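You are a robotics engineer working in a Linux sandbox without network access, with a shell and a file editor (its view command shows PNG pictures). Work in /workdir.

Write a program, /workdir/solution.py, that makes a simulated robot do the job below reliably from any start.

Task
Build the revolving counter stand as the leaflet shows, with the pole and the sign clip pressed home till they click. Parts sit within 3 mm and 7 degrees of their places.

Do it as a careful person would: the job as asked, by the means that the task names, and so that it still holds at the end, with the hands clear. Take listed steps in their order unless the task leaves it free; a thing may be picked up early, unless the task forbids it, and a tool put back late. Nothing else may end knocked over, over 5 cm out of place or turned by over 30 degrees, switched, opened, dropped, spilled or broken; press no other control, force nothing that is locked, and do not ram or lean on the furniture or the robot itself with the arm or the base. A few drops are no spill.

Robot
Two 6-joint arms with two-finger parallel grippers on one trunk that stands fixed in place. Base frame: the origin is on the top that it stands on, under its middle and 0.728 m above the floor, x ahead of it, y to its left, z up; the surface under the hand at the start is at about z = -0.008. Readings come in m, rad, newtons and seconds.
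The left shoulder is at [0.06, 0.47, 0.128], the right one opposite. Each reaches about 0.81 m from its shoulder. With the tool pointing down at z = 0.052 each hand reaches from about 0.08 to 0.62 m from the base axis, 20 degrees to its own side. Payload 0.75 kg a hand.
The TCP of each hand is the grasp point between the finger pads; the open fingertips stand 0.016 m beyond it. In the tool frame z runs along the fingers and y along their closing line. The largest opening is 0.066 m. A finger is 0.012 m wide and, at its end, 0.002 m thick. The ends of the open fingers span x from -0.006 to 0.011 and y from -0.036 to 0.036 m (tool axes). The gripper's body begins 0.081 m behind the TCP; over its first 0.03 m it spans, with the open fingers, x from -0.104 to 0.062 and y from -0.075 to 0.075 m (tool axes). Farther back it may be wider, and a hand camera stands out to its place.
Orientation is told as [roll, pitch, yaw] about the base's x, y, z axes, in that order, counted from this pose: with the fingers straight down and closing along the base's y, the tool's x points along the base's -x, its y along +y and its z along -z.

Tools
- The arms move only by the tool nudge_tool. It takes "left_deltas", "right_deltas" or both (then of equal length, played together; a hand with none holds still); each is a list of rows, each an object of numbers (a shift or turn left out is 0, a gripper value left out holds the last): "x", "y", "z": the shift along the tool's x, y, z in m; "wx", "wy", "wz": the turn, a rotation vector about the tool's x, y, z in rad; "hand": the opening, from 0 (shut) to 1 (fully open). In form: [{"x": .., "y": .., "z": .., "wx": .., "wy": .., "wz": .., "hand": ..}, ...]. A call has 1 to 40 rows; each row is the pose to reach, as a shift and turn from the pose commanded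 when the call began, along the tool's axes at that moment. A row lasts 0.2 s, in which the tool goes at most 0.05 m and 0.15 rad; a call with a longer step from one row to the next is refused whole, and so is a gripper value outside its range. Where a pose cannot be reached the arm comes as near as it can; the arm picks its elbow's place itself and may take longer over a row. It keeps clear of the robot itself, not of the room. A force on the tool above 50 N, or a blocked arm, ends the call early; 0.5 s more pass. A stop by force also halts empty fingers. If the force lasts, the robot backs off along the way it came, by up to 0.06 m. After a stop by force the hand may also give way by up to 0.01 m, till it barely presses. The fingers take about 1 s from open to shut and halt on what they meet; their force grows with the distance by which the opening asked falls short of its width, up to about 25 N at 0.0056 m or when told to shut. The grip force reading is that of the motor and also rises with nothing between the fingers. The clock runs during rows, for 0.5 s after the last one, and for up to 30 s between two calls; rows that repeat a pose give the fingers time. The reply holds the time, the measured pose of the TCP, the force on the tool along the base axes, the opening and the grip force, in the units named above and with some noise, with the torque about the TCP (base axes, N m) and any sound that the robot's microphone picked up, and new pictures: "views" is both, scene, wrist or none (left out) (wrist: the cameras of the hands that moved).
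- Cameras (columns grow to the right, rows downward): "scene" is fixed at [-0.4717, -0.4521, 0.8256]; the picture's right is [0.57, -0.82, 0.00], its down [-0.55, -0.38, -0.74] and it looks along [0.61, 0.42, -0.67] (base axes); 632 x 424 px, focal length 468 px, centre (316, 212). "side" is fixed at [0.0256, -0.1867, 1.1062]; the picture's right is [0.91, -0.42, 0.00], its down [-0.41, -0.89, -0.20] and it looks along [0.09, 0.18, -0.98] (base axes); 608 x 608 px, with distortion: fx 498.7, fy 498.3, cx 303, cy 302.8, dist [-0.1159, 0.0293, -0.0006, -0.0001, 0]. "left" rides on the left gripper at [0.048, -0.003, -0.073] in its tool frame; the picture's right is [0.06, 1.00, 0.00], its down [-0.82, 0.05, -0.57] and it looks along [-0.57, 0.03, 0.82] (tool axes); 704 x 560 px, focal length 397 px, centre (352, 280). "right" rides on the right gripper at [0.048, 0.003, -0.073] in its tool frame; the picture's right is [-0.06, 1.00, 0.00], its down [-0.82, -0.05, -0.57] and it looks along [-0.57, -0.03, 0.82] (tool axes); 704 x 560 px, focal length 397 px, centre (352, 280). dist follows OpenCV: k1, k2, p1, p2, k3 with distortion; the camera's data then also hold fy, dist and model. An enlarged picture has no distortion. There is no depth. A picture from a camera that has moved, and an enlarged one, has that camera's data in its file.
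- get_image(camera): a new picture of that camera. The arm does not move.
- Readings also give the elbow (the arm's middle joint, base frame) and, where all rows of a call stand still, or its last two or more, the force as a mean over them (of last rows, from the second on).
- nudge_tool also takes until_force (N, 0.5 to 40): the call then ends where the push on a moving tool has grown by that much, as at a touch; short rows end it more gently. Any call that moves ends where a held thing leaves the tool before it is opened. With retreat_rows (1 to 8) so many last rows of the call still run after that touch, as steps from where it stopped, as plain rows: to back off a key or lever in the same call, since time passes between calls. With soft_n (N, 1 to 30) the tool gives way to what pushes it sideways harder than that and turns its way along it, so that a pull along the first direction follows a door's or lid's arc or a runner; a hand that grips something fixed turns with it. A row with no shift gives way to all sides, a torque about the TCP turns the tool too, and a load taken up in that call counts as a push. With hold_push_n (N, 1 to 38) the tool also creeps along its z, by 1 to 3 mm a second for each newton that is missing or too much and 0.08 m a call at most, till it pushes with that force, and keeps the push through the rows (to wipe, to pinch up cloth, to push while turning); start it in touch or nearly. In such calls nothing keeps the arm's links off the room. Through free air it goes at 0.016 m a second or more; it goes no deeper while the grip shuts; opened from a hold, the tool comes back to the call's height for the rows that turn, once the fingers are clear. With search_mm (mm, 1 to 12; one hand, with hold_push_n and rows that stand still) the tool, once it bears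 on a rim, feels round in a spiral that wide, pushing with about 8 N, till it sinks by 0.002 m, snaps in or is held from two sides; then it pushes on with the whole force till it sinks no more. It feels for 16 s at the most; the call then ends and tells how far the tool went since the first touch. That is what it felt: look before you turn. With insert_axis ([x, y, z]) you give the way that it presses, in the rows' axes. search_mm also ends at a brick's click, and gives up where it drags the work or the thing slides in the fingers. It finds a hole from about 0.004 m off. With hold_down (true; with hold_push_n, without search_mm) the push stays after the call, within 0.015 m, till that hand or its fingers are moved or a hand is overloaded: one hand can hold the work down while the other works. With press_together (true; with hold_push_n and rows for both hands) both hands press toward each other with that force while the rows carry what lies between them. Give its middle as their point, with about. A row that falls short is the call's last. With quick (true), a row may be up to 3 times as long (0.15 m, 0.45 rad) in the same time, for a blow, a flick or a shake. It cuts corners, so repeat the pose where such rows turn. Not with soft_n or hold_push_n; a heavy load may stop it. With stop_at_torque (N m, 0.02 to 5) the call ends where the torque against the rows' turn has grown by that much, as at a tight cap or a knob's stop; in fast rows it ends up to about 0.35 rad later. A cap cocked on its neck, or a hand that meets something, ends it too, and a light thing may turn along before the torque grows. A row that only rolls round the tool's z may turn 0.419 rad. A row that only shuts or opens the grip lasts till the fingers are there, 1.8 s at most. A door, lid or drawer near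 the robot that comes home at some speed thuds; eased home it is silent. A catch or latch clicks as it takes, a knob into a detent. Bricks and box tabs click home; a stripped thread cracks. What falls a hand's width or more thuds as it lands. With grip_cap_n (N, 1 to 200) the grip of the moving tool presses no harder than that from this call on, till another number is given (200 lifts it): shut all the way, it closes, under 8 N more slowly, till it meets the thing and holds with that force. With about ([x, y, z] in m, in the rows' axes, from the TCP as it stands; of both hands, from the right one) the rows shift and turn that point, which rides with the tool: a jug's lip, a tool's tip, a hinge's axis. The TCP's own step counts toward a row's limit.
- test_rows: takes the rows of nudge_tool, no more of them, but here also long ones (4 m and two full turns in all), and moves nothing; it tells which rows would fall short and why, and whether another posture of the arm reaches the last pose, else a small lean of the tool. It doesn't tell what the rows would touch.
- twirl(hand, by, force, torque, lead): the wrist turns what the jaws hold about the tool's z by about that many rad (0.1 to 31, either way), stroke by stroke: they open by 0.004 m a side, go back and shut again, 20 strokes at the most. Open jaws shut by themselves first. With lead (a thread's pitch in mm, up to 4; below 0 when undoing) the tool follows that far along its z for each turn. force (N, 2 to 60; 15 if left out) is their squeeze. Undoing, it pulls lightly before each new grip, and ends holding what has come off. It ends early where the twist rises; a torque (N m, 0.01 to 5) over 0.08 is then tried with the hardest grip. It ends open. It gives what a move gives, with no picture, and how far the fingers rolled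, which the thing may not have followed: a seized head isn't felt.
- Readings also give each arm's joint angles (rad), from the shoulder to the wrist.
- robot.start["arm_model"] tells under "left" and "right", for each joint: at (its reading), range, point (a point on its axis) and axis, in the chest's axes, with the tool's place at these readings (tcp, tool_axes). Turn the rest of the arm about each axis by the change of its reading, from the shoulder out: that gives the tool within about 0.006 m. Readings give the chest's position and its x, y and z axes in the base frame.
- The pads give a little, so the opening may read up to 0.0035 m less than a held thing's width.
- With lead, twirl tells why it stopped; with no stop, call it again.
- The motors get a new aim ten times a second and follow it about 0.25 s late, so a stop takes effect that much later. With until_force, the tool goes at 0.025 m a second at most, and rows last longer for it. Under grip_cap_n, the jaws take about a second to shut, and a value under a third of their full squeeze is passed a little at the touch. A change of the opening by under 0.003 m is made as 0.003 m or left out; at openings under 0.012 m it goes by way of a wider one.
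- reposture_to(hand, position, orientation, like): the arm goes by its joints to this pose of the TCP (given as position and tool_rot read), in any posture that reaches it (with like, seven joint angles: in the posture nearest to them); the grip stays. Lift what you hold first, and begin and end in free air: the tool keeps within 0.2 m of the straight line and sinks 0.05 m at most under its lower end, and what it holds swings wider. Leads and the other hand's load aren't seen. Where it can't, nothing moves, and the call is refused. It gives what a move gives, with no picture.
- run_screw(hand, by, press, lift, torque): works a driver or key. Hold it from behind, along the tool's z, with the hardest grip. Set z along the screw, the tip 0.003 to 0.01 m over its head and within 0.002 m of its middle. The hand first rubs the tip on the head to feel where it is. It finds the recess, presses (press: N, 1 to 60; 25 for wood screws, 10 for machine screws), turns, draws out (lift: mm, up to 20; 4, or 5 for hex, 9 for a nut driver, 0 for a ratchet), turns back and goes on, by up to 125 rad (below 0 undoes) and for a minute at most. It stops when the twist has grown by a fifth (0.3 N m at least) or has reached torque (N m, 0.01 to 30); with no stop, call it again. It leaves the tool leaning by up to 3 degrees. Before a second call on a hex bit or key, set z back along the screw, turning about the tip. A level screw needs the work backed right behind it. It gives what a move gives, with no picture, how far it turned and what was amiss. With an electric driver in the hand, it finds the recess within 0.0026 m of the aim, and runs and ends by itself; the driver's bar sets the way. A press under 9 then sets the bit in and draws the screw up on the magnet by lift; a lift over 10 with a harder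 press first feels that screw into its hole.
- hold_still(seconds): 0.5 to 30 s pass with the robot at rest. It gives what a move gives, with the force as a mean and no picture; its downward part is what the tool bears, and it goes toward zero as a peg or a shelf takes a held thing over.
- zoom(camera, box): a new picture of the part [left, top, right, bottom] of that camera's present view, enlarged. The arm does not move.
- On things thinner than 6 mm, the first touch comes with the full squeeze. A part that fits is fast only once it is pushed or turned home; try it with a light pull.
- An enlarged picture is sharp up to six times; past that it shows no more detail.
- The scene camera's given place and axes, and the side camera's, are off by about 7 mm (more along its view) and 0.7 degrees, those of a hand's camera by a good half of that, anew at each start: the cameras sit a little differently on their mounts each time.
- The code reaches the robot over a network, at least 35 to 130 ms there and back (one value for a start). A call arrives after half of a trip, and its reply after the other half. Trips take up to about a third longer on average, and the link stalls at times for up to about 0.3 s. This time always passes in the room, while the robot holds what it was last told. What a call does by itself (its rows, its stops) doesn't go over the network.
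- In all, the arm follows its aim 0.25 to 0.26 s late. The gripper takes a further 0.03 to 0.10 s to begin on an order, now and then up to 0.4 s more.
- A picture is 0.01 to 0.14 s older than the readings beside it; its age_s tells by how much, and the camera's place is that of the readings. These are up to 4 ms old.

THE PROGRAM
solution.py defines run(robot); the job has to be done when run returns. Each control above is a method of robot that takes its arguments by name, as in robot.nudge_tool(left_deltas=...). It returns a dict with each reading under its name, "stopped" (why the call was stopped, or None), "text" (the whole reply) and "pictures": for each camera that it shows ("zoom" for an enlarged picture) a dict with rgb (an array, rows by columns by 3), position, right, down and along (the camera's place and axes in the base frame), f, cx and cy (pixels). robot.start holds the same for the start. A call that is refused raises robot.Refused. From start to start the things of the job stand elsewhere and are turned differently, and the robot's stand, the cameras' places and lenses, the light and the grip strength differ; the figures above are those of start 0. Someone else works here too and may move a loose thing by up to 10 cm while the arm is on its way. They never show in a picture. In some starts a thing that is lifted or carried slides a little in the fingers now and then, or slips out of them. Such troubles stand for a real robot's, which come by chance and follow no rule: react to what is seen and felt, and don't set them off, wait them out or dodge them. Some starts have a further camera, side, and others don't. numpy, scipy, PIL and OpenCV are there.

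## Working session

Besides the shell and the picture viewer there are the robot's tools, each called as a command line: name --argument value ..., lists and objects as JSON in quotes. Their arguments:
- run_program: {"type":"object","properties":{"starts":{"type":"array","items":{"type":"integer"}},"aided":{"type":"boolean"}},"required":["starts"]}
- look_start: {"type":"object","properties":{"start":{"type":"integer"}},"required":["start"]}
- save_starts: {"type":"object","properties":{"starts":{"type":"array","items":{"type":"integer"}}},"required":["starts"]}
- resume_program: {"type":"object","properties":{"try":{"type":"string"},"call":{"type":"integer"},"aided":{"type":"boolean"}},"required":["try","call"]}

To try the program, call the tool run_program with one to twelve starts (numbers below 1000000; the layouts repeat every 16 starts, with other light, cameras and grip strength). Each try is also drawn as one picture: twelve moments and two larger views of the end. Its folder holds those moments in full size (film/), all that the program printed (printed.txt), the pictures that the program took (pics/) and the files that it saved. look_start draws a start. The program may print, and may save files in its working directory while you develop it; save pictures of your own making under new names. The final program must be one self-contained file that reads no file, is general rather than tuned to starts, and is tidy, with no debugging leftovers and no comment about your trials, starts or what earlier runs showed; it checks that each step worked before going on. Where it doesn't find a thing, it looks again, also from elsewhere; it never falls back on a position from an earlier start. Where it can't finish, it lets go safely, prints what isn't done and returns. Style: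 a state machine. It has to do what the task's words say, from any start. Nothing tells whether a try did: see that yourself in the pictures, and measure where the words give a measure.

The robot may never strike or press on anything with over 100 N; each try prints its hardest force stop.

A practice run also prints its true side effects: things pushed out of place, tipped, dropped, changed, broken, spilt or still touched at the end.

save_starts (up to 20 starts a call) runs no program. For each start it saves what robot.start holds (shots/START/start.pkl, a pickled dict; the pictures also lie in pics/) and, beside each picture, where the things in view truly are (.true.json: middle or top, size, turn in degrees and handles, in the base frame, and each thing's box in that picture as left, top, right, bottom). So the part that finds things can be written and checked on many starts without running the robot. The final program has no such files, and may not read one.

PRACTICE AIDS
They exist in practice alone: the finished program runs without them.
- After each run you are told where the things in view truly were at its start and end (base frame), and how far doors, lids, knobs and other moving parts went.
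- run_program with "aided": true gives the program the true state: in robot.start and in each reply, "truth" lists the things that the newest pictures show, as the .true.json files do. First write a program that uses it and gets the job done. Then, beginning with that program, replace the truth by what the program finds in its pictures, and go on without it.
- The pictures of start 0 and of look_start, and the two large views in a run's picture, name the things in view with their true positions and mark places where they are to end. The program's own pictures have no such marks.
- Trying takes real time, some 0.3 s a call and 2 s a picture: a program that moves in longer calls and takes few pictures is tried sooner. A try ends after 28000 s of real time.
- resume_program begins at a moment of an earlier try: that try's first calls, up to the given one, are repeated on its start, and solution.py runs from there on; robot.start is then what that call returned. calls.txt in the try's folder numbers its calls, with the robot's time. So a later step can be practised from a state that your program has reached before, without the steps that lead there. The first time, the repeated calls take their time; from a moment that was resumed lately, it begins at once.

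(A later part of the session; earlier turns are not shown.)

```bash
cd /workdir/dev; ps aux | grep -c bench; ps aux | grep bench | head; cat /tmp/bench_all.txt; cat debug.py; cat src/s65_scene.py
```

```text
3
agent     9988  0.0  0.0   4320  2652 ?        S    11:31   0:00 grep bench


# ================================================================ DEV LAYER
import pickle, time, traceback, sys
np.set_printoptions(precision=4, suppress=True, linewidth=220)
import os
DEV = dict(files={}, verbose=os.environ.get('V'), fits=[], seen=[], n=0, log=[], truth=None, out=None, calls=0, scene=None, sights=[], moves=[], t0=time.time())
def say(*a):
    if DEV['out'] is None: DEV['out'] = open('log.txt', 'w')
    print('[%3d]' % DEV['calls'], *a, file=DEV['out'], flush=True)
def mm(v): return np.round(np.asarray(v) * 1e3, 1)
def dg(v): return np.round(np.degrees(v), 1)
class Spy:
    def __init__(self, robot): self.robot, self.start, self.Refused = robot, robot.start, robot.Refused
    def __getattr__(self, name):
        def call(**kw):
            r = getattr(self.robot, name)(**kw); DEV['calls'] += 1
            if r.get('truth'):
                DEV['truth'] = r['truth']; names = {e['name'] for e in r['truth']}
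                DEV['seen'] = [e for e in DEV['seen'] if e['name'] not in names or (e['name'] == 'display hook' and min(np.linalg.norm(np.subtract(e['centre'], f['centre'])) for f in r['truth']) > 0.02)] + list(r['truth'])
            keep = dict(r)
            keep['pictures'] = {k: {**p, 'rgb': 'c%03d.png' % DEV['calls']} for k, p in r.get('pictures', {}).items()}
            for k, p in r.get('pictures', {}).items():
                DEV['files'][id(p['rgb'])] = 'c%03d.png' % DEV['calls']
                if not DEV.get('replay'): cv2.imwrite('c%03d.png' % DEV['calls'], p['rgb'][..., ::-1])
            DEV['log'].append((name, kw, keep))
            if r.get('heard'): say('HEARD', r['heard'])
            if 'out of reach' in r['text']: say('SHORT', [l[:200] for l in r['text'].splitlines() if 'out of reach' in l])
            if r.get('stopped'): say('STOPPED', r['stopped'])
            for line in r['text'].splitlines():
                if not line.startswith(('time', 'left', 'right', 'chest', 'heard', 'stopped', 'stops so')) and name == 'nudge_tool' and line.strip(): say('TEXT', line[:200])
            return r
        return call
def paint(view, shape, pose, scale, screens, im, col):
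    t = Trace(view, shape, pose, scale, screens)
    for u in t.pixels: cv2.circle(im, (int(u[0] * 16), int(u[1] * 16)), 16, col, -1, cv2.LINE_AA, 4)
    return t
_locate = locate
def locate(view, shape, guess, scale, cov, screens=()):
    fit = _locate(view, shape, guess, scale, cov, screens); DEV['fit'] = (fit, guess, screens); DEV['view'] = view
    if not hasattr(view, 'png'): view.png = DEV['files'].get(id(view.rgb))
    if not hasattr(view, 'im'):
        DEV['n'] += 1; view.im = view.rgb[..., ::-1].copy(); view.name = 'v%03d.jpg' % DEV['n']
    fit.shape, fit.screens, fit.view = shape, screens, view; DEV['fits'].append(fit)
    return fit
def show(fit):
    view, shape, scale, screens = fit.view, fit.shape, fit.scale, fit.screens
    t = paint(view, shape, fit.pose, scale, screens, view.im, (0, 255, 255) if fit.share > 0.7 else (255, 255, 0) if fit.share > 0.5 else (255, 0, 255))
    if len(t.pixels): cv2.putText(view.im, '%.2f' % fit.share, tuple(int(v) for v in t.pixels.max(0)), 0, 0.45, (255, 255, 255), 1)
    cv2.imwrite(view.name, view.im, [cv2.IMWRITE_JPEG_QUALITY, 92])
_update = Belief.update
def update(self, node, camera, fit):
    s = self.surprise(node, camera, fit); ref = camera.parent or DEV['scene'].table; before = DEV.get('before', {}).get(camera.name, inv(ref.pose) @ node.pose)
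    _update(self, node, camera, fit); after = inv(ref.pose) @ node.pose; e = gap(after, before)
    line = ('  ', fit.view.name[:4], camera.name[0], (node.kind.name if node.kind else 'fingers').ljust(12), 'share %.2f n %3d surprise %.1f' % (fit.share, fit.count, s), 'moved', mm(e[:3]), dg(e[3:]), 'off', versus(node) if node.kind else '')
    if 'trial' in DEV: DEV['trial'].append((fit, line))
    else: show(fit); say(*line)
Belief.update = update
_absorb = Scene.absorb
def absorb(self, cam, view, thing, least):
    m, good = _absorb(self, cam, view, thing, least); fit = DEV['fit'][0]
    if not good and m is not None: DEV['trial'].append((fit, ('  ', view.name[:4], cam.name[0], thing.kind.name, 'REJECTED share %.2f merit %.2f n %d/%d' % (fit.share, m, fit.count, fit.unhidden))))
    return m, good
Scene.absorb = absorb
_save, _restore = Belief.save, Belief.restore
def save(self):
    r = _save(self)
    if 'trial' in DEV: DEV['trials'].append((r, DEV['trial'])); DEV['trial'] = []
    return r
def restore(self, r): DEV['restored'] = r; _restore(self, r)
Belief.save, Belief.restore = save, restore
_sight = Scene.sight
def sight(self, views, thing, *a, **k):
    DEV.update(fits=[], trial=[], trials=[], before={c.name: inv(c.parent.pose) @ thing.pose for c, _ in views}); ok = _sight(self, views, thing, *a, **k); T = DEV['trials'][1:]; del DEV['trial'], DEV['before']
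    sh = [np.mean([f.share for f, _ in t]) if t else 0 for _, t in T]
    i = next(i for i, (r, _) in enumerate(T) if r is DEV['restored']) if ok else int(np.argmax(sh))
    for fit, line in T[i][1]: show(fit); say(*line)
    if (i or not ok) and T[i][1]: say('      ', 'TRIAL' if ok else 'NOT SEEN', thing.kind.name, i, 'of', len(T), np.round(sh[:3], 2), 'max %.2f' % max(sh))
    return ok
Scene.sight = sight
_overlap = Scene.overlap
def overlap(self, view, kind, fit, *a):
    o = _overlap(self, view, kind, fit, *a); DEV.get('verbose') and say('   v%03d' % DEV['n'], 'candidate', kind.name, 'share %.2f overlap %.2f' % (fit.share, o), 'px', view.project(fit.pose[:3, 3]).round()); return o
Scene.overlap = overlap
_patches = Scene.patches
def patches(self, arm, view):
    r = _patches(self, arm, view); o = (view.rgb[..., ::-1] * 0.35).astype(np.uint8); o[r[2]] = (0, 90, 0)
    for k, c in ((DARK, (120, 0, 0)), (WOOD, (0, 110, 160)), (WHITE, (255, 255, 255)), (RED, (0, 0, 255)), (YELLOW, (0, 255, 255))): o[(r[3][..., k] > 0.3) & r[0]] = c
    o[~r[1]] //= 2
    if not hasattr(view, 'im'): DEV['n'] += 1; view.im = view.rgb[..., ::-1].copy(); view.name = 'v%03d.jpg' % DEV['n']
    cv2.imwrite('p' + view.name[1:], o); return r
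Scene.patches = patches
_settle = Arm.settle
def settle(self, goal, point, tolerance, *a, **k):
    c = DEV['calls']; m0 = self.miss(goal, point); r = _settle(self, goal, point, tolerance, *a, **k); m = self.miss(goal, point)
    say('   settle', DEV['calls'] - c, 'from', mm(m0[:3]), 'to', mm(m[:3]), dg(m[3:])); return r
Arm.settle = settle
_learn = Arm.learn
def learn(self, way, before):
    DEV['moves'].append((self.side, way.copy(), before, self.motors, self.command, self.chain.weight_torque(self.motors), self.lag(self.motors, way))); _learn(self, way, before)
Arm.learn = learn
def freeze(job, path):
    names = {id(v): k for k, v in globals().items() if isinstance(v, Kind) or (isinstance(v, type) and v.__module__ == __name__)}
    names.update({id(v): 'M:' + k.name for k, v in METHODS.items()})
    class Pk(pickle.Pickler):
        def persistent_id(s, o):
            if isinstance(o, Spy) or o is job.link.start or (isinstance(o, np.ndarray) and o.size > 200000): return 'none'
            return names.get(id(o))
    with open(path, 'wb') as f: Pk(f, 2).dump(job)
def thaw(path):
    class Un(pickle.Unpickler):
        def persistent_load(s, k): return None if k == 'none' else next(v for q, v in METHODS.items() if q.name == k[2:]) if k[:2] == 'M:' else globals()[k]
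    return Un(open(path, 'rb')).load()
def traced(name):
    f = getattr(Job, name)
    def g(self, *a, **k):
        DEV['job'] = self; say('==', name, self.part.kind.name if self.part else '')
        if name in ('approach', 'carry', 'recover', 'turn_hub', 'finish'): freeze(self, 'job%03d.pkl' % DEV['calls'])
        return f(self, *a, **k)
    setattr(Job, name, g)
for name in 'choose_hand change_grip set_down turn_hub straighten_hook approach grasp lift carry enter lower press release check finish recover find put_back give_up'.split():
    if hasattr(Job, name): traced(name)
_nudge = Arm.nudge
def nudge(self, goal, point, tolerance, push=0.0, free=True):
    m0 = self.miss(goal, point); _nudge(self, goal, point, tolerance, push, free); m = self.miss(goal, point)
    if not free: say('   nudge', push or '', 'to', mm(m[:3]), dg(m[3:]), 'h', mm(DEV['job'].height()), 'F', self.force.round())
Arm.nudge = nudge
_fingers = Arm.fingers
def fingers(self, opening): _fingers(self, opening); say('   fingers', mm(opening), '->', mm(self.opening))
Arm.fingers = fingers
_glide = Arm.glide
def glide(self, goal, *a, **k): _glide(self, goal, *a, **k); m = self.miss(goal, FINGERTIP); say('   glide miss', mm(m[:3]), dg(m[3:]), 'F', self.force)
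Arm.glide = glide
_init = Scene.__init__
def init(self, robot): DEV['scene'] = self; _init(self, robot)
Scene.__init__ = init
def report():
    sc = DEV['scene']
    say('scale %.4f +- %.4f table' % (sc.belief.scale, np.sqrt(sc.belief.cov[0, 0])), mm(sc.table.pose[2, 3]))
    for a in sc.arms: say(a.side, 'offsets', dg(a.terms[0]), 'flex', mm(a.terms[1]), 'learned', mm(a.learned[1]), mm(a.learned[2]))
    for t in sc.things: say(t.kind.name.ljust(12), mm(t.pose[:3, 3]), 'yaw', dg(heading(t.pose[:3, 0])), 'tilt', dg(t.pose[:2, 2]), 'off', versus(t))
    for ax, c, h, r in sc.leaflet:
        foot = c - ax @ (h * [1, 0, 1]); e = [e for e in DEV['seen'] if e['name'] == 'leaflet']
        if e:
            e = e[0]; n = flat(e['yaw'] * DEG + np.pi / 2); t = e['centre'] - n * e['size'][1] / 2
            say('leaflet off', mm([(foot - t) @ n, (foot - t) @ np.cross(EZ, n)]), 'dyaw', dg(heading(ax[:, 0]) - heading(n)), 'dwidth', mm(2 * h[1] - 0.02 - e['size'][0]))
NAMES = {'foot': ('cast stand foot', 25, 0), 'bearing ring': ('bearing ring', 6, 0), 'hub': ('hook hub', 13, 0), 'hook': ('display hook', 1.6, 42.3), 'sign card': ('sign card', 32.9, 0),
         'pole': ('stand pole', 125, 0), 'sign clip': ('sign clip', 18.6, 0), "pole's block": ('stand pole', 130, 0)}
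def versus(t):
    name, z, x = NAMES[t.kind.name]; c = apply(t.pose, np.array([x, 0, z]) * MM * t.belief.scale)
    d = [c - e['centre'] for e in DEV['seen'] if e['name'] == name]
    return mm(min(d, key=np.linalg.norm)) if d else None
_print = print
def print(*a, **k):
    if 'file' in k: return _print(*a, **k)
    say('PRINT', *a); str(a[-1]) != 'x' and _print(('[%d] ' % DEV['calls'] + ' '.join(map(str, a)))[:130])
_run = run
def run(robot):
    try: _run(Spy(robot))
    except Exception: say(traceback.format_exc()); print(traceback.format_exc().splitlines()[-1][:150])
    report(); say('real %.0f s, cpu %.0f s' % (time.time() - DEV['t0'], time.process_time()))
    if not DEV.get('replay'): pickle.dump((robot.start, DEV['log'], DEV['moves']), open('rec.pkl', 'wb'))


# ---------------------------------------------------------------- the scene: looking, finding, obstacles

ORIGIN = np.eye(4)
MAST = [bar((0.005, 0, 0.05), (-0.22, 0, 0.8), 0.027), lump(ORIGIN, (0, 0, 0.06), (0.02, 0.02, 0.03), 0.018),
        lump(ORIGIN, (0, 0, 0.01), (0.025, 0.025, 0.012), 0.028), lump(ORIGIN, (0, 0, 0.04), (0.01, 0.01, 0), 0.04)]
ARM_BASE = (((-0.05, 0, -0.13), (0.16, 0.105, 0.004), 0.002), ((-0.04, 0, -0.105), (0.08, 0.04, 0.012), 0.028),
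            ((0, 0, -0.104), (0.035, 0.035, 0.02), 0.072), ((0, 0, -0.02), (0, 0, 0), 0.048))
UNSEEN_HEIGHT = 0.285
LEAFLET_WIDTH, LEAFLET_LENGTH, LEAFLET_LEAN = 0.42, 0.297, 26 * DEG


def rest(height, lean=0.0, wobble=(0.1, 0.1)):
    """A way to rest: the pose over the table, and by how many degrees it may lean about the two level axes."""
    return frame(rot(EY * lean * DEG), EZ * height * MM), wobble


RESTS = {FOOT: [rest(0)], BLOCK: [rest(0)], RING: [rest(0)], HUB: [rest(0)], CLIP: [rest(0)],
         HOOK: [rest(25, 3, (0.7, 1))], CARD: [rest(5, 0, (2.5, 0.2))]}
HOLDERS = {HOOK: ((-19, -24, -25), (19, 24, -0.5)), CARD: ((-64, -14, -5), (64, 14, 12))}


def table_hue(hues):
    """The hue of the table, which is the greenest large surface among the given hues."""
    if not len(hues):
        return -0.2
    greenest = np.median(hues[hues.sum(1) <= np.percentile(hues.sum(1), 40)], 0)
    return np.median(np.vstack([hues[np.linalg.norm(hues - greenest, axis=1) < 0.09], greenest]), 0)


def pallor(view):
    """How far each pixel is lighter and less green than its surroundings, which counts more where these are bright."""
    around = cv2.resize(cv2.medianBlur(np.uint8(view.smooth[::4, ::4]), 21), tuple(view.size)) + 8.0
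    room = np.clip(np.log(263 / around[..., [0, 2]].mean(2)) / 0.6, 0.2, 1)
    excess = np.log((view.smooth + 8) / around) / room[..., None]
    lighter = excess[..., [0, 2]].mean(2)
    return ramp(lighter, 0.08, 0.3) * ramp(lighter - excess[..., 1], 0.03, 0.08)


class Scene:
    """The arms, the cameras and the things, as far as they are known."""

    def __init__(self, link):
        self.belief = Belief()
        self.arms = [Arm(link, side, self.belief) for side in ("left", "right")]
        self.table = Node(self.belief, None, None, upright((0, 0, -0.005)), spread((0, 0, 6), 0))
        self.things, self.holders, self.leaflet, self.paper = [], {}, [], []
        for arm in self.arms:
            self.sight_fingers(arm, arm.camera.lens)

    def known(self):
        return [thing for thing in self.things if not any(node.lost for node in thing.lineage())]

    def of(self, kind):
        return [thing for thing in self.known() if thing.kind is kind]

    def other(self, arm):
        return self.arms[arm is self.arms[0]]

    # obstacles

    def space(self, arm, opening, skip=(), sink=0.0, coming=()):
        """What the arm and its load must avoid, with coming postures of the other arm; sink lowers the table."""
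        obstacles, scale = MAST + self.leaflet, self.belief.scale
        for each in self.arms:
            obstacles += [lump(upright(each.chain.shoulder), *part) for part in ARM_BASE]
        other = self.other(arm)
        for posture in (other.posture, *coming):
            (_, elbow, wrist, _), tool = other.chain.links(posture), other.chain.pose(posture)
            obstacles += [bar(other.chain.shoulder, elbow, 0.05), bar(elbow, wrist, 0.045),
                          lump(tool, (0, 0, -0.16), (0, 0, 0.04), 0.045),
                          lump(tool, (-0.021, 0, -0.105), (0.07, 0.06, 0.012), 0.016),
                          lump(tool, (0, 0, -0.036), (0.008, other.opening / 2 + 0.012, 0.04), 0.014)]
        for thing in self.things:
            if thing not in skip and thing.parent is not arm:
                obstacles += [lump(thing.pose, centre * scale, half * scale, radius)
                              for centre, half, radius in thing.kind.bulk]
< truncated lines 245-270 >
...hing is None and kind in HOLDERS and (camera.pose @ pose)[2, 2] > 0.9:
            holders.append((pose, *HOLDERS[kind]))
        for place, low, high in holders:
            holder = Shape()
            holder.block(low, high)
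            solids += moved_solids(holder.solids, place, scale)
        return solids

    # looking at what is known

    def sight_fingers(self, arm, view):
        guess, slope = self.belief.expected(arm, arm.camera, 1.0)
        cov = slope @ self.belief.cov @ slope.T + spread(0.3, 0.1)
        fit = locate(view, finger_shape(arm.opening), guess, 1.0, cov)
        if fit.share > 0.6:
            self.belief.update(arm, arm.camera, fit)

    def absorb(self, camera, view, thing, least):
        """Fit a thing in one picture and learn from a fit that is good enough; returns its merit and if it was."""
        belief = self.belief
        guess, slope = belief.expected(thing, camera, belief.scale)
        fit = locate(view, thing.kind.shape, guess, belief.scale, slope @ belief.cov @ slope.T + spread(0.3, 0.2),
                     self.screens(camera, guess, thing.kind, thing))
        if fit.count < 20:
            return None, False
        surprise = belief.surprise(thing, camera, fit)
        good = fit.share > least and surprise < 4.5
        if good:
            belief.update(thing, camera, fit)
        return fit.share - min(0.025 * max(surprise - 2, 0) ** 2, 0.3), good

    def sight(self, views, thing, stirs=(0, 1, 3), least=0.5, elsewhere=()):
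        """Fit a thing in pictures of one moment, given with their cameras; tells whether it was seen.

        It is also tried as stirred by so many times its slack, and at other poses on its parent. These count only
        where they fit clearly better, taking all the pictures together.
        """
        belief, start, trials = self.belief, self.belief.save(), []
        for local, stir in [(None, stir) for stir in stirs] + [(local, 4) for local in elsewhere]:
            if local is not None and max(trial[0] for trial in trials) > 0.68:
                break
            belief.restore(start)
            if local is None:
                for node in thing.lineage():
                    node.loosen(stir)
                for camera, _ in views if thing.parent not in self.arms else ():
                    camera.parent.loosen(1.5 * min(stir, 3))
            else:
                thing.local = local
                thing.loosen(stir)
            merits, goods = zip(*(self.absorb(camera, view, thing, least) for camera, view in views))
            shown = [merit for merit in merits if merit is not None]
            handicap = 0.025 * min(stir, 4) + 0.025 * (local is not None)
            trials.append(((sum(shown) + least * merits.count(None)) / len(views) - handicap,
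                           any(goods) and max(shown) - handicap > least, belief.save()))
            if any(goods) and min(shown) > 0.78:
                break
        _, seen, state = max(trials, key=lambda trial: trial[0])
        belief.restore(state if seen else start)
        self.note_holders()
        return seen

    def note_holders(self):
        for owner in self.known():
            if owner.kind in HOLDERS and owner.parent is self.table and owner.local[2, 2] > 0.9:
                self.holders[owner] = upright(owner.pose[:3, 3], heading(owner.pose[:3, 0]))

    def look(self, camera, things, **options):
        """Take one picture of the things; returns those that were seen in it."""
        views = [(camera, camera.picture())]
        return [thing for thing in things if self.sight(views, thing, **options)]

    # finding what is not known

    def patches(self, camera, view):
        """Maps of the picture: what lies open on the table near the hand, bare table, and the fit of each paint."""
        pixels = np.stack(np.meshgrid(*(np.arange(2, size, 4) for size in view.size)), -1)
        rays, eye = view.ray(pixels).reshape(-1, 3), camera.pose
        rays *= np.minimum((self.table.pose[2, 3] - eye[2, 3]) / np.minimum(rays @ eye[2, :3], -1e-6), 2)[:, None]
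        spots = apply(eye, rays)
        clear = ~hidden(rays, np.zeros(3), self.hands(camera))
        near = clear & (spots[:, 0] > -0.14) & (np.linalg.norm(rays, axis=1) < 0.62)
        middle = clear & (np.abs(spots[:, 0] - 0.16) < 0.18) & (np.abs(spots[:, 1]) < 0.36)
        clear, near, middle = (cv2.resize(mask.reshape(pixels.shape[:2]).astype(np.uint8), tuple(view.size),
                                          interpolation=cv2.INTER_NEAREST) > 0 for mask in (clear, near, middle))
        level = np.log(view.smooth + 8)
        hue = level[..., [0, 2]] - level[..., 1:2]
        hue -= table_hue(hue[middle & (level[..., 1] > 4.1)][::5])
        bare = (np.linalg.norm(hue, axis=2) < 0.07) & clear
        sums = cv2.GaussianBlur(np.dstack([level[::4, ::4, 1], np.ones(bare[::4, ::4].shape)]) * bare[::4, ::4, None],
                                (0, 0), 9)
        shine = level[..., 1] - cv2.resize((sums[..., 0] + 5e-4) / (sums[..., 1] + 1e-4), tuple(view.size))
        paints = colour_fit(view.smooth)
        dull = ramp(-np.abs(hue - 0.18).max(2), -0.3, -0.22)
        grey = ramp(hue.mean(2), 0.04, 0.1) * dull
        paints[..., WHITE] = dull * pallor(view)
        paints[..., DARK] = grey * ramp(-shine, 0.05, 0.45)
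        paints[..., PLAIN] = grey * ramp(shine, -0.5, -0.2)
        paints[..., YELLOW] = ramp(-hue[..., 1], 0.3, 0.6) * ramp(hue[..., 0], -0.02, 0.08)
        return clear, near, bare, paints

    def guesses(self, eye, view, kind, pixels):
        """The poses, best first, in which the kind's edges fit a patch of its colour."""
        scale, ranked = self.belief.scale, []
        ray = eye[:3, :3] @ view.ray(pixels.mean(0))
        shrink = maps = None
        for lie, wobble in RESTS[kind]:
            period = kind.period if abs(lie[2, 2]) > 0.9 else 2 * np.pi
            for yaw in np.arange(0, period + 1e-6, 12 * DEG if kind.size > 0.08 else 18 * DEG):
                pose = upright(self.table.pose[:3, 3], yaw) @ frame(lie[:3, :3], lie[:3, 3] * scale)
                mark = apply(pose, kind.mark * scale)
                depth = (mark[2] - eye[2, 3]) / min(ray[2], -1e-6)
                span = kind.size * scale / depth * view.focal
                if not 0.25 * span < np.ptp(pixels, axis=0).max() < 2.2 * span:
                    continue
                pose = shifted(pose, eye[:3, 3] + ray * depth - mark)
                trace = Trace(view, kind.shape, inv(eye) @ pose, scale)
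                if len(trace.index) < 20:
                    continue
                if maps is None:
                    shrink = max(1.0, span / 36)
                    maps = edge_maps(view, shrink)
                shifts = np.stack(np.meshgrid(np.arange(-7, 8), np.arange(-7, 8)), -1).reshape(-1, 1, 2) * shrink
                chosen = np.unique(np.linspace(0, len(trace.index) - 1, 100).astype(int))
                scores = overlay_score(trace, chosen, trace.pixels[chosen] + shifts, maps, shrink)
                moved = eye[:3, :3] @ view.ray(pixels.mean(0) + shifts[np.argmax(scores), 0])
                pose = shifted(pose, moved * depth * ray[2] / moved[2] - ray * depth)
                ranked.append((scores.max(), pose, wobble))
        return sorted(ranked, key=lambda entry: -entry[0])

    def overlap(self, view, kind, fit, patch, bare):
        """How much of a patch the fitted shape spans, times how little bare table shows where the shape should be."""
        outline = Trace(view, kind.shape, fit.pose, fit.scale).pixels
        hull = cv2.convexHull(outline.round().astype(np.int32))
        span = cv2.polylines(cv2.fillConvexPoly(np.zeros(patch.shape, np.uint8), hull, 1), [hull], True, 1, 5) > 0
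        pixels = np.argwhere(span)[::1 + span.sum() // 2000, ::-1]
        inside = pixels[hidden(view.ray(pixels), np.zeros(3), moved_solids(kind.shape.solids, fit.pose, fit.scale))]
        return span[patch].mean() * (1 - bare[inside[:, 1], inside[:, 0]].sum() / (len(inside) + 1))

    def detect(self, camera, view, maps, kind):
        """Look for things of a kind that rest on the table; returns (fit, pose, wobble), best first."""
        eye, found = camera.pose, []
        clear, near, bare, paints = maps
        brink = cv2.erode(np.uint8(clear), np.ones((5, 5), np.uint8), borderValue=0) == 0
        paint = paints[..., kind.paint]
        for strictness in (0.3, 0.7):
            _, labels, stats, _ = cv2.connectedComponentsWithStats(np.uint8((paint > strictness) & clear))
            for label in 1 + np.flatnonzero(stats[1:, 4] > 60):
                patch = labels == label
                if near[patch].mean() < 0.9 or brink[patch].mean() > 0.01:
                    continue
                if np.percentile(paint[patch], 80) < 0.7 or any(entry[1][patch].mean() > 0.5 for entry in found):
                    continue
                for score, pose, wobble in self.guesses(eye, view, kind, np.argwhere(patch)[:, ::-1])[:2]:
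                    if score < 0.25 or self.crowded(pose, kind, self.known()):
                        continue
                    guess = inv(eye) @ pose
                    cov = turned_spread(spread(40 * kind.size, (*np.add(wobble, 0.7), 6)), guess[:3, :3])
                    cov[3:, 3:] += self.belief.doubt(self.table, camera)[3:, 3:]
                    cov[:3, :3] += np.outer(guess[:3, 3], guess[:3, 3]) * (self.belief.cov[0, 0] + 0.02 ** 2)
                    fit = locate(view, kind.shape, guess, self.belief.scale, cov, self.screens(camera, guess, kind))
                    if fit.share > (0.8 if kind is HOOK else 0.7) and fit.count > 0.55 * fit.unhidden:
                        merit = fit.share * self.overlap(view, kind, fit, patch, bare)
                        if merit > 0.55:
                            found.append((merit, patch, fit, pose, wobble))
        return [entry[2:] for entry in sorted(found, key=lambda entry: -entry[0])]

    def resting(self, pose, kind, wobble):
        """The berth of a thing that rests on the table at about this pose."""
        turns = kind.period > 0 or abs(pose[2, 2]) < 0.9
        lift = 3 if kind is BLOCK else 1.5 if max(wobble) > 0.1 else 0.15
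        axes = rot(EZ * heading(pose[:3, 0]))
        return Berth(self.table, inv(self.table.pose) @ pose,
                     turned_spread(spread((50, 50, lift), (*wobble, 10 * turns)), axes),
                     turned_spread(spread((2, 2, 0.1 * lift), (wobble[0] / 3, wobble[1] / 3, 3 * turns)), axes))

    @staticmethod
    def crowded(pose, kind, things):
        """Whether one of the things takes up the room that a kind would need at this pose."""
        offsets = [apply(thing.pose, thing.kind.mark) - apply(pose, kind.mark) for thing in things]
        return any(np.linalg.norm(offset * [1, 1, 0.4]) < 0.028 for offset in offsets)

    def admit(self, camera, view, kind, fit, berth):
        """Take a find for a thing that was lost, or else for a new one. A block counts only with the pole in it."""
        thing = next((each for each in self.things if each.kind is kind and each.lost), None)
        if not thing:
            thing = Node(self.belief, kind, *berth)
            self.things.append(thing)
            if kind is BLOCK:
                self.things.append(Node(self.belief, POLE, thing, upright(EZ * 5 * MM),
                                        spread((1, 1, 3), (0.7, 0.7, 0)), spread(0.5, (1, 1, 0))))
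        thing.attach(*berth)
        thing.lost = self.belief.surprise(thing, camera, fit) > (6 if kind is CARD else 4.5)
        if not thing.lost:
            self.belief.update(thing, camera, fit)
            thing.lost = not all(self.sight([(camera, view)], each) for each in self.things if each.parent is thing)
            self.note_holders()

    def take_stock(self, camera, counts):
        """Sight the things in a wide picture, and look on the table for what is missing of the counts per kind."""
        view = camera.picture()
        for thing in sorted(self.things, key=lambda each: -each.kind.size):
            if thing.lost and self.crowded(thing.pose, thing.kind, self.of(thing.kind)):
                continue
            if thing.lost != (thing.parent is self.table) and np.linalg.norm(gap(thing.pose, camera.pose)[:3]) < 0.58:
                thing.lost &= not self.sight([(camera, view)], thing, (0.5,), 0.7 if thing.lost else 0.6)
        maps = self.patches(camera, view)
        for kind, count in counts.items():
            for fit, pose, wobble in self.detect(camera, view, maps, kind) if len(self.of(kind)) < count else []:
                if len(self.of(kind)) < count and not self.crowded(pose, kind, self.known()):
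                    self.admit(camera, view, kind, fit, self.resting(pose, kind, wobble))
        if not self.leaflet:
            clear, _, bare, paints = maps
            self.paper.append((view, inv(camera.pose), clear * (paints[..., PLAIN] - bare)))

    def place_leaflet(self):
        """Find the leaning board of the leaflet: paper just inside its edges, bare table just outside."""
        along, up = np.linspace(-0.47, 0.47, 16), np.linspace(0.05, 0.6, 6)
        rim = np.array([(u, 0, 0, 1) for u in along] + [(s / 2, v, -s, 0) for s in (-1, 1) for v in up])
        random = np.random.default_rng(3)
        tries = random.uniform([0.2, -0.55, -0.7, 1], [0.6, 0.2, 0.7, 1], (12000, 4))
        for band in (0.025, 0.018, 0.012, 0.008, 0.005):
            scores = np.zeros(len(tries))
            for side in (1, -1):
                across = rim[:, 0] * LEAFLET_WIDTH * tries[:, 3:] + side * band * rim[:, 2]
                rise = rim[:, 1] * LEAFLET_LENGTH + side * band * rim[:, 3]
                back = np.where(rise > 0, rise * np.sin(LEAFLET_LEAN), rise)
                cos, sin = np.cos(tries[:, 2:3]), np.sin(tries[:, 2:3])
                height = self.table.pose[2, 3] + np.maximum(rise, 0) * np.cos(LEAFLET_LEAN)
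                points = np.stack(np.broadcast_arrays(tries[:, :1] + back * cos - across * sin,
                                                      tries[:, 1:2] + back * sin + across * cos, height), -1)
                for view, camera, paper in self.paper:
                    pixels = view.project(apply(camera, points))
                    columns, rows = np.moveaxis(np.clip(pixels, 0, view.size - 1).astype(int), -1, 0)
                    scores += side * np.sum(paper[rows, columns] * view.holds(pixels), 1)
            best = tries[np.argsort(-scores)[:40]]
            tries = np.repeat(best, 60, 0) + random.standard_normal((2400, 4)) * band * [0.5, 1, 3, 2]
            tries[:, 3] = np.clip(tries[:, 3], 0.9, 1.1)
        x, y, yaw, size = best[:10].mean(0)
        board = upright((x, y, self.table.pose[2, 3]), yaw) @ frame(rot(EY * LEAFLET_LEAN))
        half = np.array([0.1, LEAFLET_WIDTH * size / 2 + 0.01, LEAFLET_LENGTH * size / 2 + 0.005])
        self.leaflet = [lump(board, half * [1, 0, 1], half, 0.004)]
```

```bash
cd /workdir/dev; cat src/s68_grips.py; cat src/s30_vision.py; cat bench.py
```

```text
# ---------------------------------------------------------------- how each part is held and where it goes

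FINGERTIP = np.array([3.4, 0, 16]) * MM

Grip = namedtuple("Grip", "pose pivot width opening cost")


class Hold(namedtuple("Hold", "point bite width gap azimuth tilts cost", defaults=(0,))):
    """A family of grips; lengths in millimetres at nominal size, angles in degrees.

    point, bite: the point of the part that is gripped, and how far the fingertips reach past it
    width, gap: the width that is gripped, and the room that the open fingers leave on each side
    azimuth, tilts: the fingers' lean in the part's frame, best tilt first
    """


class Method:
    """How a part is handled; lengths in millimetres at nominal size, angles in degrees.

    holds: the ways to grip it
    hover: where the hand first looks at the part from, as a shift in the tool's axes
    base, seat: the kind that takes the part, and the part's place on it
    tip, travel: the point that goes in first, and its way from the mouth to the seat
    shift, turn: how exactly the part has to be lined up over the mouth, in its own axes
    probe: the steps in which the mouth is felt for
    play: how far the part may lie from its seat once it is let go, as a shift and a turn
    """

    def __init__(self, holds, base, seat, travel, shift, turn, probe, play, hover=(0, 0, -45), tip=(0, 0, 0),
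                 clicks=False):
        self.hover, self.seat, self.tip, self.probe = np.array([hover, seat, tip, (*probe, 0)]) * MM
        self.holds, self.base, self.travel, self.clicks = holds, base, travel * MM, clicks
        self.shift, self.turn, self.play = np.array(shift), np.array(turn), spread(*play)

    def grips(self, scale):
        """Each grip, up to the part's symmetry, with the tool's pose in the part's frame."""
        for hold in self.holds:
            pivot, width = FINGERTIP - EZ * hold.bite * MM, hold.width * MM * scale
            for rank, tilt in enumerate(hold.tilts):
                axes = tool_axes(hold.azimuth * DEG, tilt * DEG)
                yield Grip(frame(axes, np.array(hold.point) * MM * scale - axes @ pivot), pivot, width,
                           min(width + 2 * hold.gap * MM, FULL_OPENING), hold.cost + 0.5 * rank)


METHODS = {
    POLE: Method([Hold((0, 0, SHOULDER + 11), bite=6, width=14, gap=20, azimuth=0, tilts=(3, 10, 18, 26))],
                 base=FOOT, seat=(0, 0, BOSS_TOP - SPIGOT), travel=SPIGOT, hover=(45, 0, -35), clicks=True,
                 shift=(0.7, 0.7, 2), turn=(0.8, 0.8, 10), probe=(1.8, 1.8), play=((0.3, 0.3, 0.7), (0.3, 0.3, 0))),
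    RING: Method([Hold((0, 0, 8), bite=4.5, width=32, gap=9, azimuth=0, tilts=(22, 12, 32, 2, 40, -10, -22))],
                 base=POLE, seat=(0, 0, SHOULDER), travel=POLE_TOP - SHOULDER,
                 shift=(0.8, 0.8, 2), turn=(1, 1, 10), probe=(1.5, 1.5), play=((0.3, 0.3, 1), (0.7, 0.7, 0))),
    HUB: Method([Hold((-21.5, 0, 16), bite=6, width=20.8, gap=8, azimuth=0, tilts=(22, 30, 14, 38)),
                 Hold((-25.5, 0, 19.5), bite=6, width=20.8, gap=8, azimuth=0, tilts=(6, -4, -14, -22), cost=3)],
                base=POLE, seat=(0, 0, SHOULDER + RING_HEIGHT), travel=POLE_TOP - SHOULDER - RING_HEIGHT,
                hover=(0, 0, -50),
                shift=(0.8, 0.8, 2), turn=(0.7, 0.7, 5), probe=(1.5, 1.5), play=((0.3, 0.3, 1), (0.7, 0.7, 3))),
    HOOK: Method([Hold((0.5, 0, 10), bite=5, width=18, gap=7, azimuth=180, tilts=(32, 40, 48, 24, 55, 17, 10))],
                 base=HUB, seat=(POCKET, 0, HUB_HEIGHT), travel=TANG, tip=(0, 0, -TANG),
                 shift=(0.5, 0.5, 1.2), turn=(1, 1, 1.2), probe=(0.8, 0.8), play=((0.3, 0.3, 1), (1.5, 1.5, 1))),
    CLIP: Method([Hold((0, 0, 31), bite=5, width=11, gap=9, azimuth=0, tilts=(40, 48, 32, 55, 24, 60, 12, 0, -15)),
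                  Hold((0, 0, 29), bite=5, width=44, gap=9, azimuth=90, tilts=(25, 40, 10, 52, -10), cost=8)],
                 base=POLE, seat=(0, 0, POLE_TOP - CLIP_BORE), travel=CLIP_BORE, clicks=True,
                 shift=(0.8, 0.8, 2), turn=(0.8, 0.8, 2), probe=(1.6, 1.6), play=((0.3, 0.3, 1), (0.7, 0.7, 2))),
    CARD: Method([Hold((-40, 0, 35), bite=8, width=2.5, gap=12, azimuth=0, tilts=(55, 48, 62, 40, 30))],
                 base=CLIP, seat=(0, 0, SLOT_FLOOR), travel=CLIP_TOP - SLOT_FLOOR,
                 shift=(0.6, 0.35, 1.2), turn=(1, 1, 0.6), probe=(0, 0.7), play=((2, 0.3, 1), (2, 0.7, 0.7))),
}
RIGHT_HANDED = (HOOK, CLIP, CARD)


def symmetries(kind):
    period = kind.period or 15 * DEG
    return np.arange(0, 2 * np.pi - 0.01, period)


# ---------------------------------------------------------------- fitting shapes to pictures

def ramp(x, low, high):
    return np.clip((x - low) / (high - low), 0, 1)


def colour_fit(rgb):
    """How well colours agree with each of the paints, from 0 to 1, along a new last axis."""
    r, g, b = rgb[..., 0] + 8, rgb[..., 1] + 8, rgb[..., 2] + 8
    top = np.maximum(np.maximum(r, g), b)
    low = np.minimum(np.minimum(r, g), b)
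    return np.stack([np.ones_like(r),
                     ramp(r / g / np.maximum(g / b, 1) ** 0.6, 1.14, 1.36),
                     ramp(top, 50, 110) * ramp(low / top, 0.55, 0.75),
                     ramp(-top, -170, -115) * ramp(low / top, 0.5, 0.7),
                     ramp(g / b, 1.5, 2.1) * ramp(g / r, 0.5, 0.62),
                     ramp(r / b, 1.15, 1.45) * ramp(g / r, 0.5, 0.6) * ramp(r / g, 0.95, 1.05),
                     ramp(top, 45, 75)], -1)


class View:
    """A picture and its lens; pose is the camera's place as the robot reads it."""

    def __init__(self, picture):
        self.rgb = picture["rgb"]
        self.focal = float(picture["f"])
        self.centre = np.array([picture["cx"], picture["cy"]], float) - 0.5
        u, _, v = np.linalg.svd(np.array([picture["right"], picture["down"], picture["along"]], float).T)
        self.pose = frame(u @ v, picture["position"])
        self.size = np.array(self.rgb.shape[1::-1])
        self.smooth = cv2.GaussianBlur(self.rgb.astype(np.float32), (0, 0), 0.8)

    def project(self, points):
        return points[..., :2] / np.maximum(points[..., 2:], 1e-4) * self.focal + self.centre

    def ray(self, pixel):
        xy = (np.asarray(pixel, float) - self.centre) / self.focal
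        return np.concatenate([xy, np.ones(xy.shape[:-1] + (1,))], -1)

    def holds(self, pixels, margin=4):
        return np.all((pixels > margin) & (pixels < self.size - 1 - margin), -1)

    def sample(self, pixels):
        grid = pixels.reshape(len(pixels), -1, 2).astype(np.float32)
        values = cv2.remap(self.smooth, grid[..., 0], grid[..., 1], cv2.INTER_LINEAR, borderMode=cv2.BORDER_REPLICATE)
        return values.reshape(pixels.shape[:-1] + (-1,))


class Trace:
    """The visible edge samples of a shape at a pose in the camera's frame, and how they move with that pose."""

    def __init__(self, view, shape, pose, scale, blockers=()):
        eye = inv(pose)[:3, 3] / scale
        points, tangent, normal, on, rim = shape.outline(eye)
        placed = apply(pose, points * scale)
        on &= placed[:, 2] > 0.02
        index = np.flatnonzero(on)
        index = index[~hidden(points[index], eye, shape.solids)]
        self.unhidden = len(index)
        index = index[view.holds(view.project(placed[index]))]
        index = index[~hidden(placed[index], np.zeros(3), blockers)]
        self.index, self.points, self.rim = index, placed[index], rim[index]
        self.colour, self.weight = shape.samples[index, 14].astype(int), shape.samples[index, 15]
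        if abs(unit(eye)[2]) < 0.9:
            self.colour[self.colour == METAL] = PLAIN
        self.pixels = view.project(self.points)
        along = unit(view.project(self.points + tangent[index] @ pose[:3, :3].T * 1e-5) - self.pixels)
        outward = view.project(self.points + normal[index] @ pose[:3, :3].T * 1e-5) - self.pixels
        across = np.c_[-along[:, 1], along[:, 0]]
        self.along = along
        self.across = across * np.where(np.sum(across * outward, 1) < 0, -1, 1)[:, None]
        shift = np.stack([view.project(self.points + axis * 1e-6) - self.pixels for axis in np.eye(3)], -1) / 1e-6
        self.motion = np.concatenate([shift, np.cross((self.points - pose[:3, 3])[:, None], shift)], -1)
        self.slope = np.einsum("ni,nij->nj", self.across, self.motion)
        self.pixel_size = self.points[:, 2] / view.focal
        self.blur = np.hypot(0.45, np.where(self.rim, 0.03 * MM, 0.03 * MM + 0.35 * shape.samples[index, 12])
                             / self.pixel_size)

    def edges(self, view, reach):
        """The offsets of the few best edges across each sample within reach pixels, their strengths and merits."""
        steps = np.arange(-reach - 3, reach + 4)
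        span = np.clip(0.45 * MM / self.pixel_size, 0.7, 3.0)[:, None, None] * np.arange(-2, 3)[:, None]
        grid = (self.pixels[:, None, None] + steps[:, None, None] * self.across[:, None, None]
                + (span * self.along[:, None])[:, None])
        profile = view.sample(grid).mean(2)
        paint = np.take_along_axis(colour_fit(profile), self.colour[:, None, None], 2)[..., 0]
        level = np.log(profile + 25)
        change = level[:, 2:] - level[:, :-2]
        grey = change.mean(2)
        strength = np.sqrt(grey ** 2 + 2.0 * np.sum((change - grey[..., None]) ** 2, 2))
        left, middle, right = strength[:, 1:-3], strength[:, 2:-2], strength[:, 3:-1]
        peak = (middle >= left) & (middle > right) & view.holds(grid[:, 3:-3, 2], 1)
        fine = 0.5 * (left - right) / np.minimum(left - 2 * middle + right, -1e-9)
        inside = np.maximum(paint[:, :-6], paint[:, 1:-5])
        value = np.where(peak, middle * (0.25 + 0.75 * inside), 0)
        best = np.argsort(-value, 1)[:, :5]
        offset = np.take_along_axis(steps[3:-3] + np.clip(fine, -0.5, 0.5), best, 1)
        sure = peak * ramp(middle, 0.5 * EDGE_FLOOR, 2.5 * EDGE_FLOOR) * (0.4 + 0.6 * ramp(inside, 0, 0.6))
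        return offset, np.take_along_axis(value, best, 1), np.take_along_axis(sure, best, 1)


class Fit:
    """A pose in the camera's frame, what the edges alone tell about it, and the share of the edges that were found."""

    def __init__(self, pose, scale):
        self.pose, self.scale = pose, scale
        self.info = self.pull = None
        self.share, self.count, self.unhidden = 0.0, 0, 0


EDGE_FLOOR = 0.035


def refine(view, shape, pose, scale, prior, prior_cov, screens, windows):
    """Draw the shape's edges onto the picture's edges, in ever narrower windows (pixels)."""
    prior_info, fit = np.linalg.inv(prior_cov), Fit(pose, scale)
    for window in windows:
        trace = Trace(view, shape, fit.pose, scale, screens)
        if len(trace.index) < 8:
            return Fit(pose, scale)
        width = np.maximum(window, 2.2 * trace.blur)
        offset, value, sure = trace.edges(view, int(2.5 * width.max()) + 1)
        start, step = gap(fit.pose, prior), np.zeros(6)
        for narrowing in (1.0, 1.0, 0.8, 0.6, 0.5):
            miss = offset - (trace.slope @ step)[:, None]
            scope = np.maximum(width * narrowing, 2.0 * trace.blur)
            near = np.exp(-0.5 * (miss / scope[:, None]) ** 2)
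            pick = np.argmax(np.sqrt(value) * near, 1)[:, None]
            miss, near, found = (np.take_along_axis(a, pick, 1)[:, 0] for a in (miss, near, sure))
            trust = trace.weight * found * near / (trace.blur ** 2 + (0.25 * scope) ** 2)
            info, pull = trace.slope.T @ (trace.slope * trust[:, None]), trace.slope.T @ (trust * miss)
            change = np.linalg.solve(info + prior_info, pull - prior_info @ (start + step))
            step += change
        agree = found * np.exp(-0.5 * (miss / (2.2 * trace.blur)) ** 2)
        fit.pose, fit.info, fit.pull = stepped(fit.pose, step), info, pull - info @ change
        fit.share, fit.count, fit.unhidden = agree @ trace.weight / trace.weight.sum(), len(agree), trace.unhidden
    return fit


def edge_maps(view, shrink):
    """Edge strength by direction, and the fit of the paints, in a picture shrunk by a factor."""
    small = cv2.resize(view.smooth, None, fx=1 / shrink, fy=1 / shrink, interpolation=cv2.INTER_AREA)
    level = np.log(small + 25)
    grey = level.mean(2, keepdims=True)
    level = np.concatenate([grey, 1.4 * (level - grey)], 2)
    dx, dy = cv2.Sobel(level, cv2.CV_32F, 1, 0, scale=0.25), cv2.Sobel(level, cv2.CV_32F, 0, 1, scale=0.25)
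    xx, yy, xy = np.sum(dx * dx, 2), np.sum(dy * dy, 2), np.sum(dx * dy, 2)
    direction = 0.5 * np.arctan2(2 * xy, xx - yy)
    strength = (xx + yy) / (xx + yy + (2.5 * EDGE_FLOOR) ** 2)
    maps = [cv2.GaussianBlur(strength * np.maximum(np.cos(2 * direction - k * np.pi / 4), 0) ** 2, (0, 0), 0.9)
            for k in range(8)]
    return np.array(maps), np.moveaxis(colour_fit(small), -1, 0)


def overlay_score(trace, chosen, pixels, maps, shrink):
    """How well the chosen samples overlie edges of their direction and colour, for each set of their places."""
    (edges, paints), across = maps, trace.across[chosen]
    weight = trace.weight[chosen] * np.where(trace.rim[chosen], 1, 0.6)
    bins = np.round(np.arctan2(across[:, 1], across[:, 0]) * 8 / np.pi).astype(int) % 8
    spots, limit = (pixels + 0.5) / shrink - 0.5, np.array(edges.shape[:0:-1]) - 1
    at = np.clip(np.round(spots).astype(int), 0, limit)
    inner = np.clip(np.round(spots - 1.2 * across).astype(int), 0, limit)
    paint = paints[trace.colour[chosen], inner[..., 1], inner[..., 0]]
    return (edges[bins, at[..., 1], at[..., 0]] * (0.3 + 0.7 * paint)) @ weight / weight.sum()


def search(view, shape, guess, scale, cov, screens):
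    """The few poses around a guess at which the shape's edges best overlie the picture's, and how coarsely."""
    trace = Trace(view, shape, guess, scale, screens)
    if len(trace.index) < 8:
        return [], 1
    root = np.linalg.cholesky(cov)
    chosen = np.unique(np.linspace(0, len(trace.index) - 1, 120).astype(int))
    motion = trace.motion[chosen] @ root
    effect = np.einsum("nij,nik->jk", motion, motion) / len(chosen)
    shrink = float(np.clip(np.sqrt(np.trace(effect) / 2) / 5, 1, max(1, np.ptp(trace.pixels, axis=0).max() / 45)))
    maps = edge_maps(view, shrink)
    sizes, axes = np.linalg.eigh(effect / shrink ** 2)
    sizes = np.sqrt(np.maximum(sizes, 1e-9))
    random = np.random.default_rng(1)
    draws = np.vstack([np.zeros(6), 1.3 * random.standard_normal((4000, 6))])
    for width, count in ((2.0, 40), (1.2, 24), (0.7, 12), (0.4, 8), (0, 3)):
        pixels = trace.pixels[chosen] + (draws @ motion.reshape(-1, 6).T).reshape(len(draws), -1, 2)
        scores = overlay_score(trace, chosen, pixels, maps, shrink) - 0.002 * np.sum(draws ** 2, 1)
        pool, leaders = draws[np.argsort(-scores)[:600]], []
        while len(pool) and len(leaders) < count:
            leaders.append(pool[0])
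            pool = pool[np.linalg.norm((pool - pool[0]) @ axes * sizes, axis=1) > 2.0]
        leaders = np.array(leaders)
        jitter = random.standard_normal((len(leaders), 1500 // count, 6)) * np.minimum(width / sizes, 0.7)
        draws = np.vstack([leaders, (leaders[:, None] + jitter @ axes.T).reshape(-1, 6)])
    return [stepped(guess, root @ draw) for draw in leaders], shrink


def locate(view, shape, guess, scale, cov, screens=()):
    """Search around the guess, and refine the best finds."""
    poses, shrink = search(view, shape, guess, scale, cov, screens)
    windows = [w for w in (2.5 * shrink, 1.5 * shrink, shrink) if w > 2] + [2, 1.5]
    fits = [refine(view, shape, pose, scale, guess, cov, screens, windows) for pose in poses + [guess]]
    info = np.linalg.inv(cov)
    return max(fits, key=lambda fit: fit.share - 0.004 * gap(fit.pose, guess) @ info @ gap(fit.pose, guess))
"""bench.py GAIN RUN.. : detection rate per kind over the recorded scan pictures (optionally re-exposed)"""
import os; os.environ['OMP_NUM_THREADS']=os.environ['OPENBLAS_NUM_THREADS']='1'
exec(open('th.py').read().replace('/workdir/solution.py',os.environ.get('S','/workdir/solution.py'))); cv2.setNumThreads(1)
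import glob,collections
Scene.patches=_patches; locate=_locate; Scene.overlap=_overlap
gain=np.array(eval(sys.argv[1]))*np.ones(3); S=collections.defaultdict(lambda:[0,0,0,0]); t0=time.time(); notes=[]
for d in sorted(sum((glob.glob(f'/workdir/runs/{a}*') for a in sys.argv[2:]),[])):
    start,log,_=pickle.load(open(d+'/rec.pkl','rb')); jf=sorted(glob.glob(d+'/job*.pkl'))[0]; N=int(jf[-7:-4])
    job=thaw(jf); sc=job.scene; things=[t for t in sc.known() if t.kind in eval(os.environ.get('K','COUNTS'))]; got=set()
    for a in sc.arms: a.read(start)
    for i,(n,k,r) in enumerate(log[:N],1):
        if 'left_position' in r:
            for a in sc.arms: a.read(r)
        if n!='get_image': continue
        cam=sc.arms[k['camera']=='right'].camera; p=r['pictures'][k['camera']]
        view=View({**p,'rgb':np.clip(cv2.imread(d+'/'+p['rgb'])[...,::-1]*gain,0,255).astype(np.uint8)}); maps=sc.patches(cam,view)
        for kind in eval(os.environ.get('K','COUNTS')):
            mine=[t for t in things if t.kind is kind]
            for t in mine: t.lost=True
            found=[apply(cam.pose@f.pose,kind.mark*f.scale) for f,_,_ in sc.detect(cam,view,maps,kind)]
            for t in mine: t.lost=False
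            for x in found:
                e=cam.pose[:3,3]; dd=[np.linalg.norm(np.cross(unit(x-e),apply(t.pose,kind.mark)-e)) for t in mine]
                if min(dd)<0.025: got.add((i,mine[int(np.argmin(dd))]))
                else: S[kind.name][3]+=1; notes.append(f'FP {d[-7:]} c{i} {kind.name} {mm(x).round()}')
    hits=collections.Counter(t for _,t in got)
    for t in things:
        s=S[t.kind.name]; s[0]+=hits[t]; s[1]+=hits[t]==0; s[2]+=hits[t]==1
        if not hits[t]: notes.append(f'MISS {d[-7:]} {t.kind.name}')
print('gain',gain,'[hits,never,once,FP]',dict(S),'%.0fs'%(time.time()-t0)); print('; '.join(notes[:12]))
```

```bash
cd /workdir/dev; ps -eo pid,ppid,cmd | grep -i -E "bench|bash" | head; grep -n "== press" -A9 ../runs/030_start106/log.txt | cut -c1-200 | head -60; ls ../runs | tail -20
```

```text
 1202  1200 bash /dev/fd/3
 9912     1 bash /dev/fd/3
10021  1202 bash /dev/fd/3
10022 10021 bash /dev/fd/3
10025 10022 grep -i -E bench|bash
463:[325] == press sign clip
464-[326]    nudge 8 to [-0.1 -0.2 -1.9] [-0.5  0.1  0.1] h 1.0 F [ 2. 14. 26.]
465-[327]    nudge 14 to [ 0.   0.3 -2.2] [-0.5  0.1  0.1] h 1.1 F [-1. -7. 10.]
466-[328] HEARD snap
467-[328]    nudge 20 to [-0.4  0.1 -1.1] [-0.6  0.1 -0. ] h 0.2 F [ 5. 25. 43.]
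468-[328] == release sign clip
469-[330]    fingers 28.3 -> 28.2
470-[331]    glide miss [  1.9  10.  -41.9] [-7.1  1.5 -0. ] F [ 0.8  2.6 -7.4]
471-[331] == check sign clip
472-[333]    v106 l hub          share 0.68 n 153 surprise 2.2 moved [ 5.9  8.  -5.6] [-0.4  1.2 -1. ] off [-2.9 -0.3  0.3]
028_start90
028_start91
029_start100
029_start101
029_start102
029_start103
029_start104
029_start105
029_start106
029_start107
029_start108
029_start109
029_start110
029_start111
030_start104
030_start106
030_start111
031_start104
032_start105
033_start110
```

```bash
cd /workdir/dev; for d in ../runs/02[456]* ../runs/030*; do awk '/== press/{p=1; n=$4 $5} p&&/nudge/{last=$0} /== release/{if(p){print n, last}; p=0}' $d/log.txt; done | sed -E 's/to \[.*\] h/h/' | awk '{$1=$1};1' | sort -k1,1 | cut -c1-70 | column -c 220 | head -50
```

```text
bash: column: command not found
```

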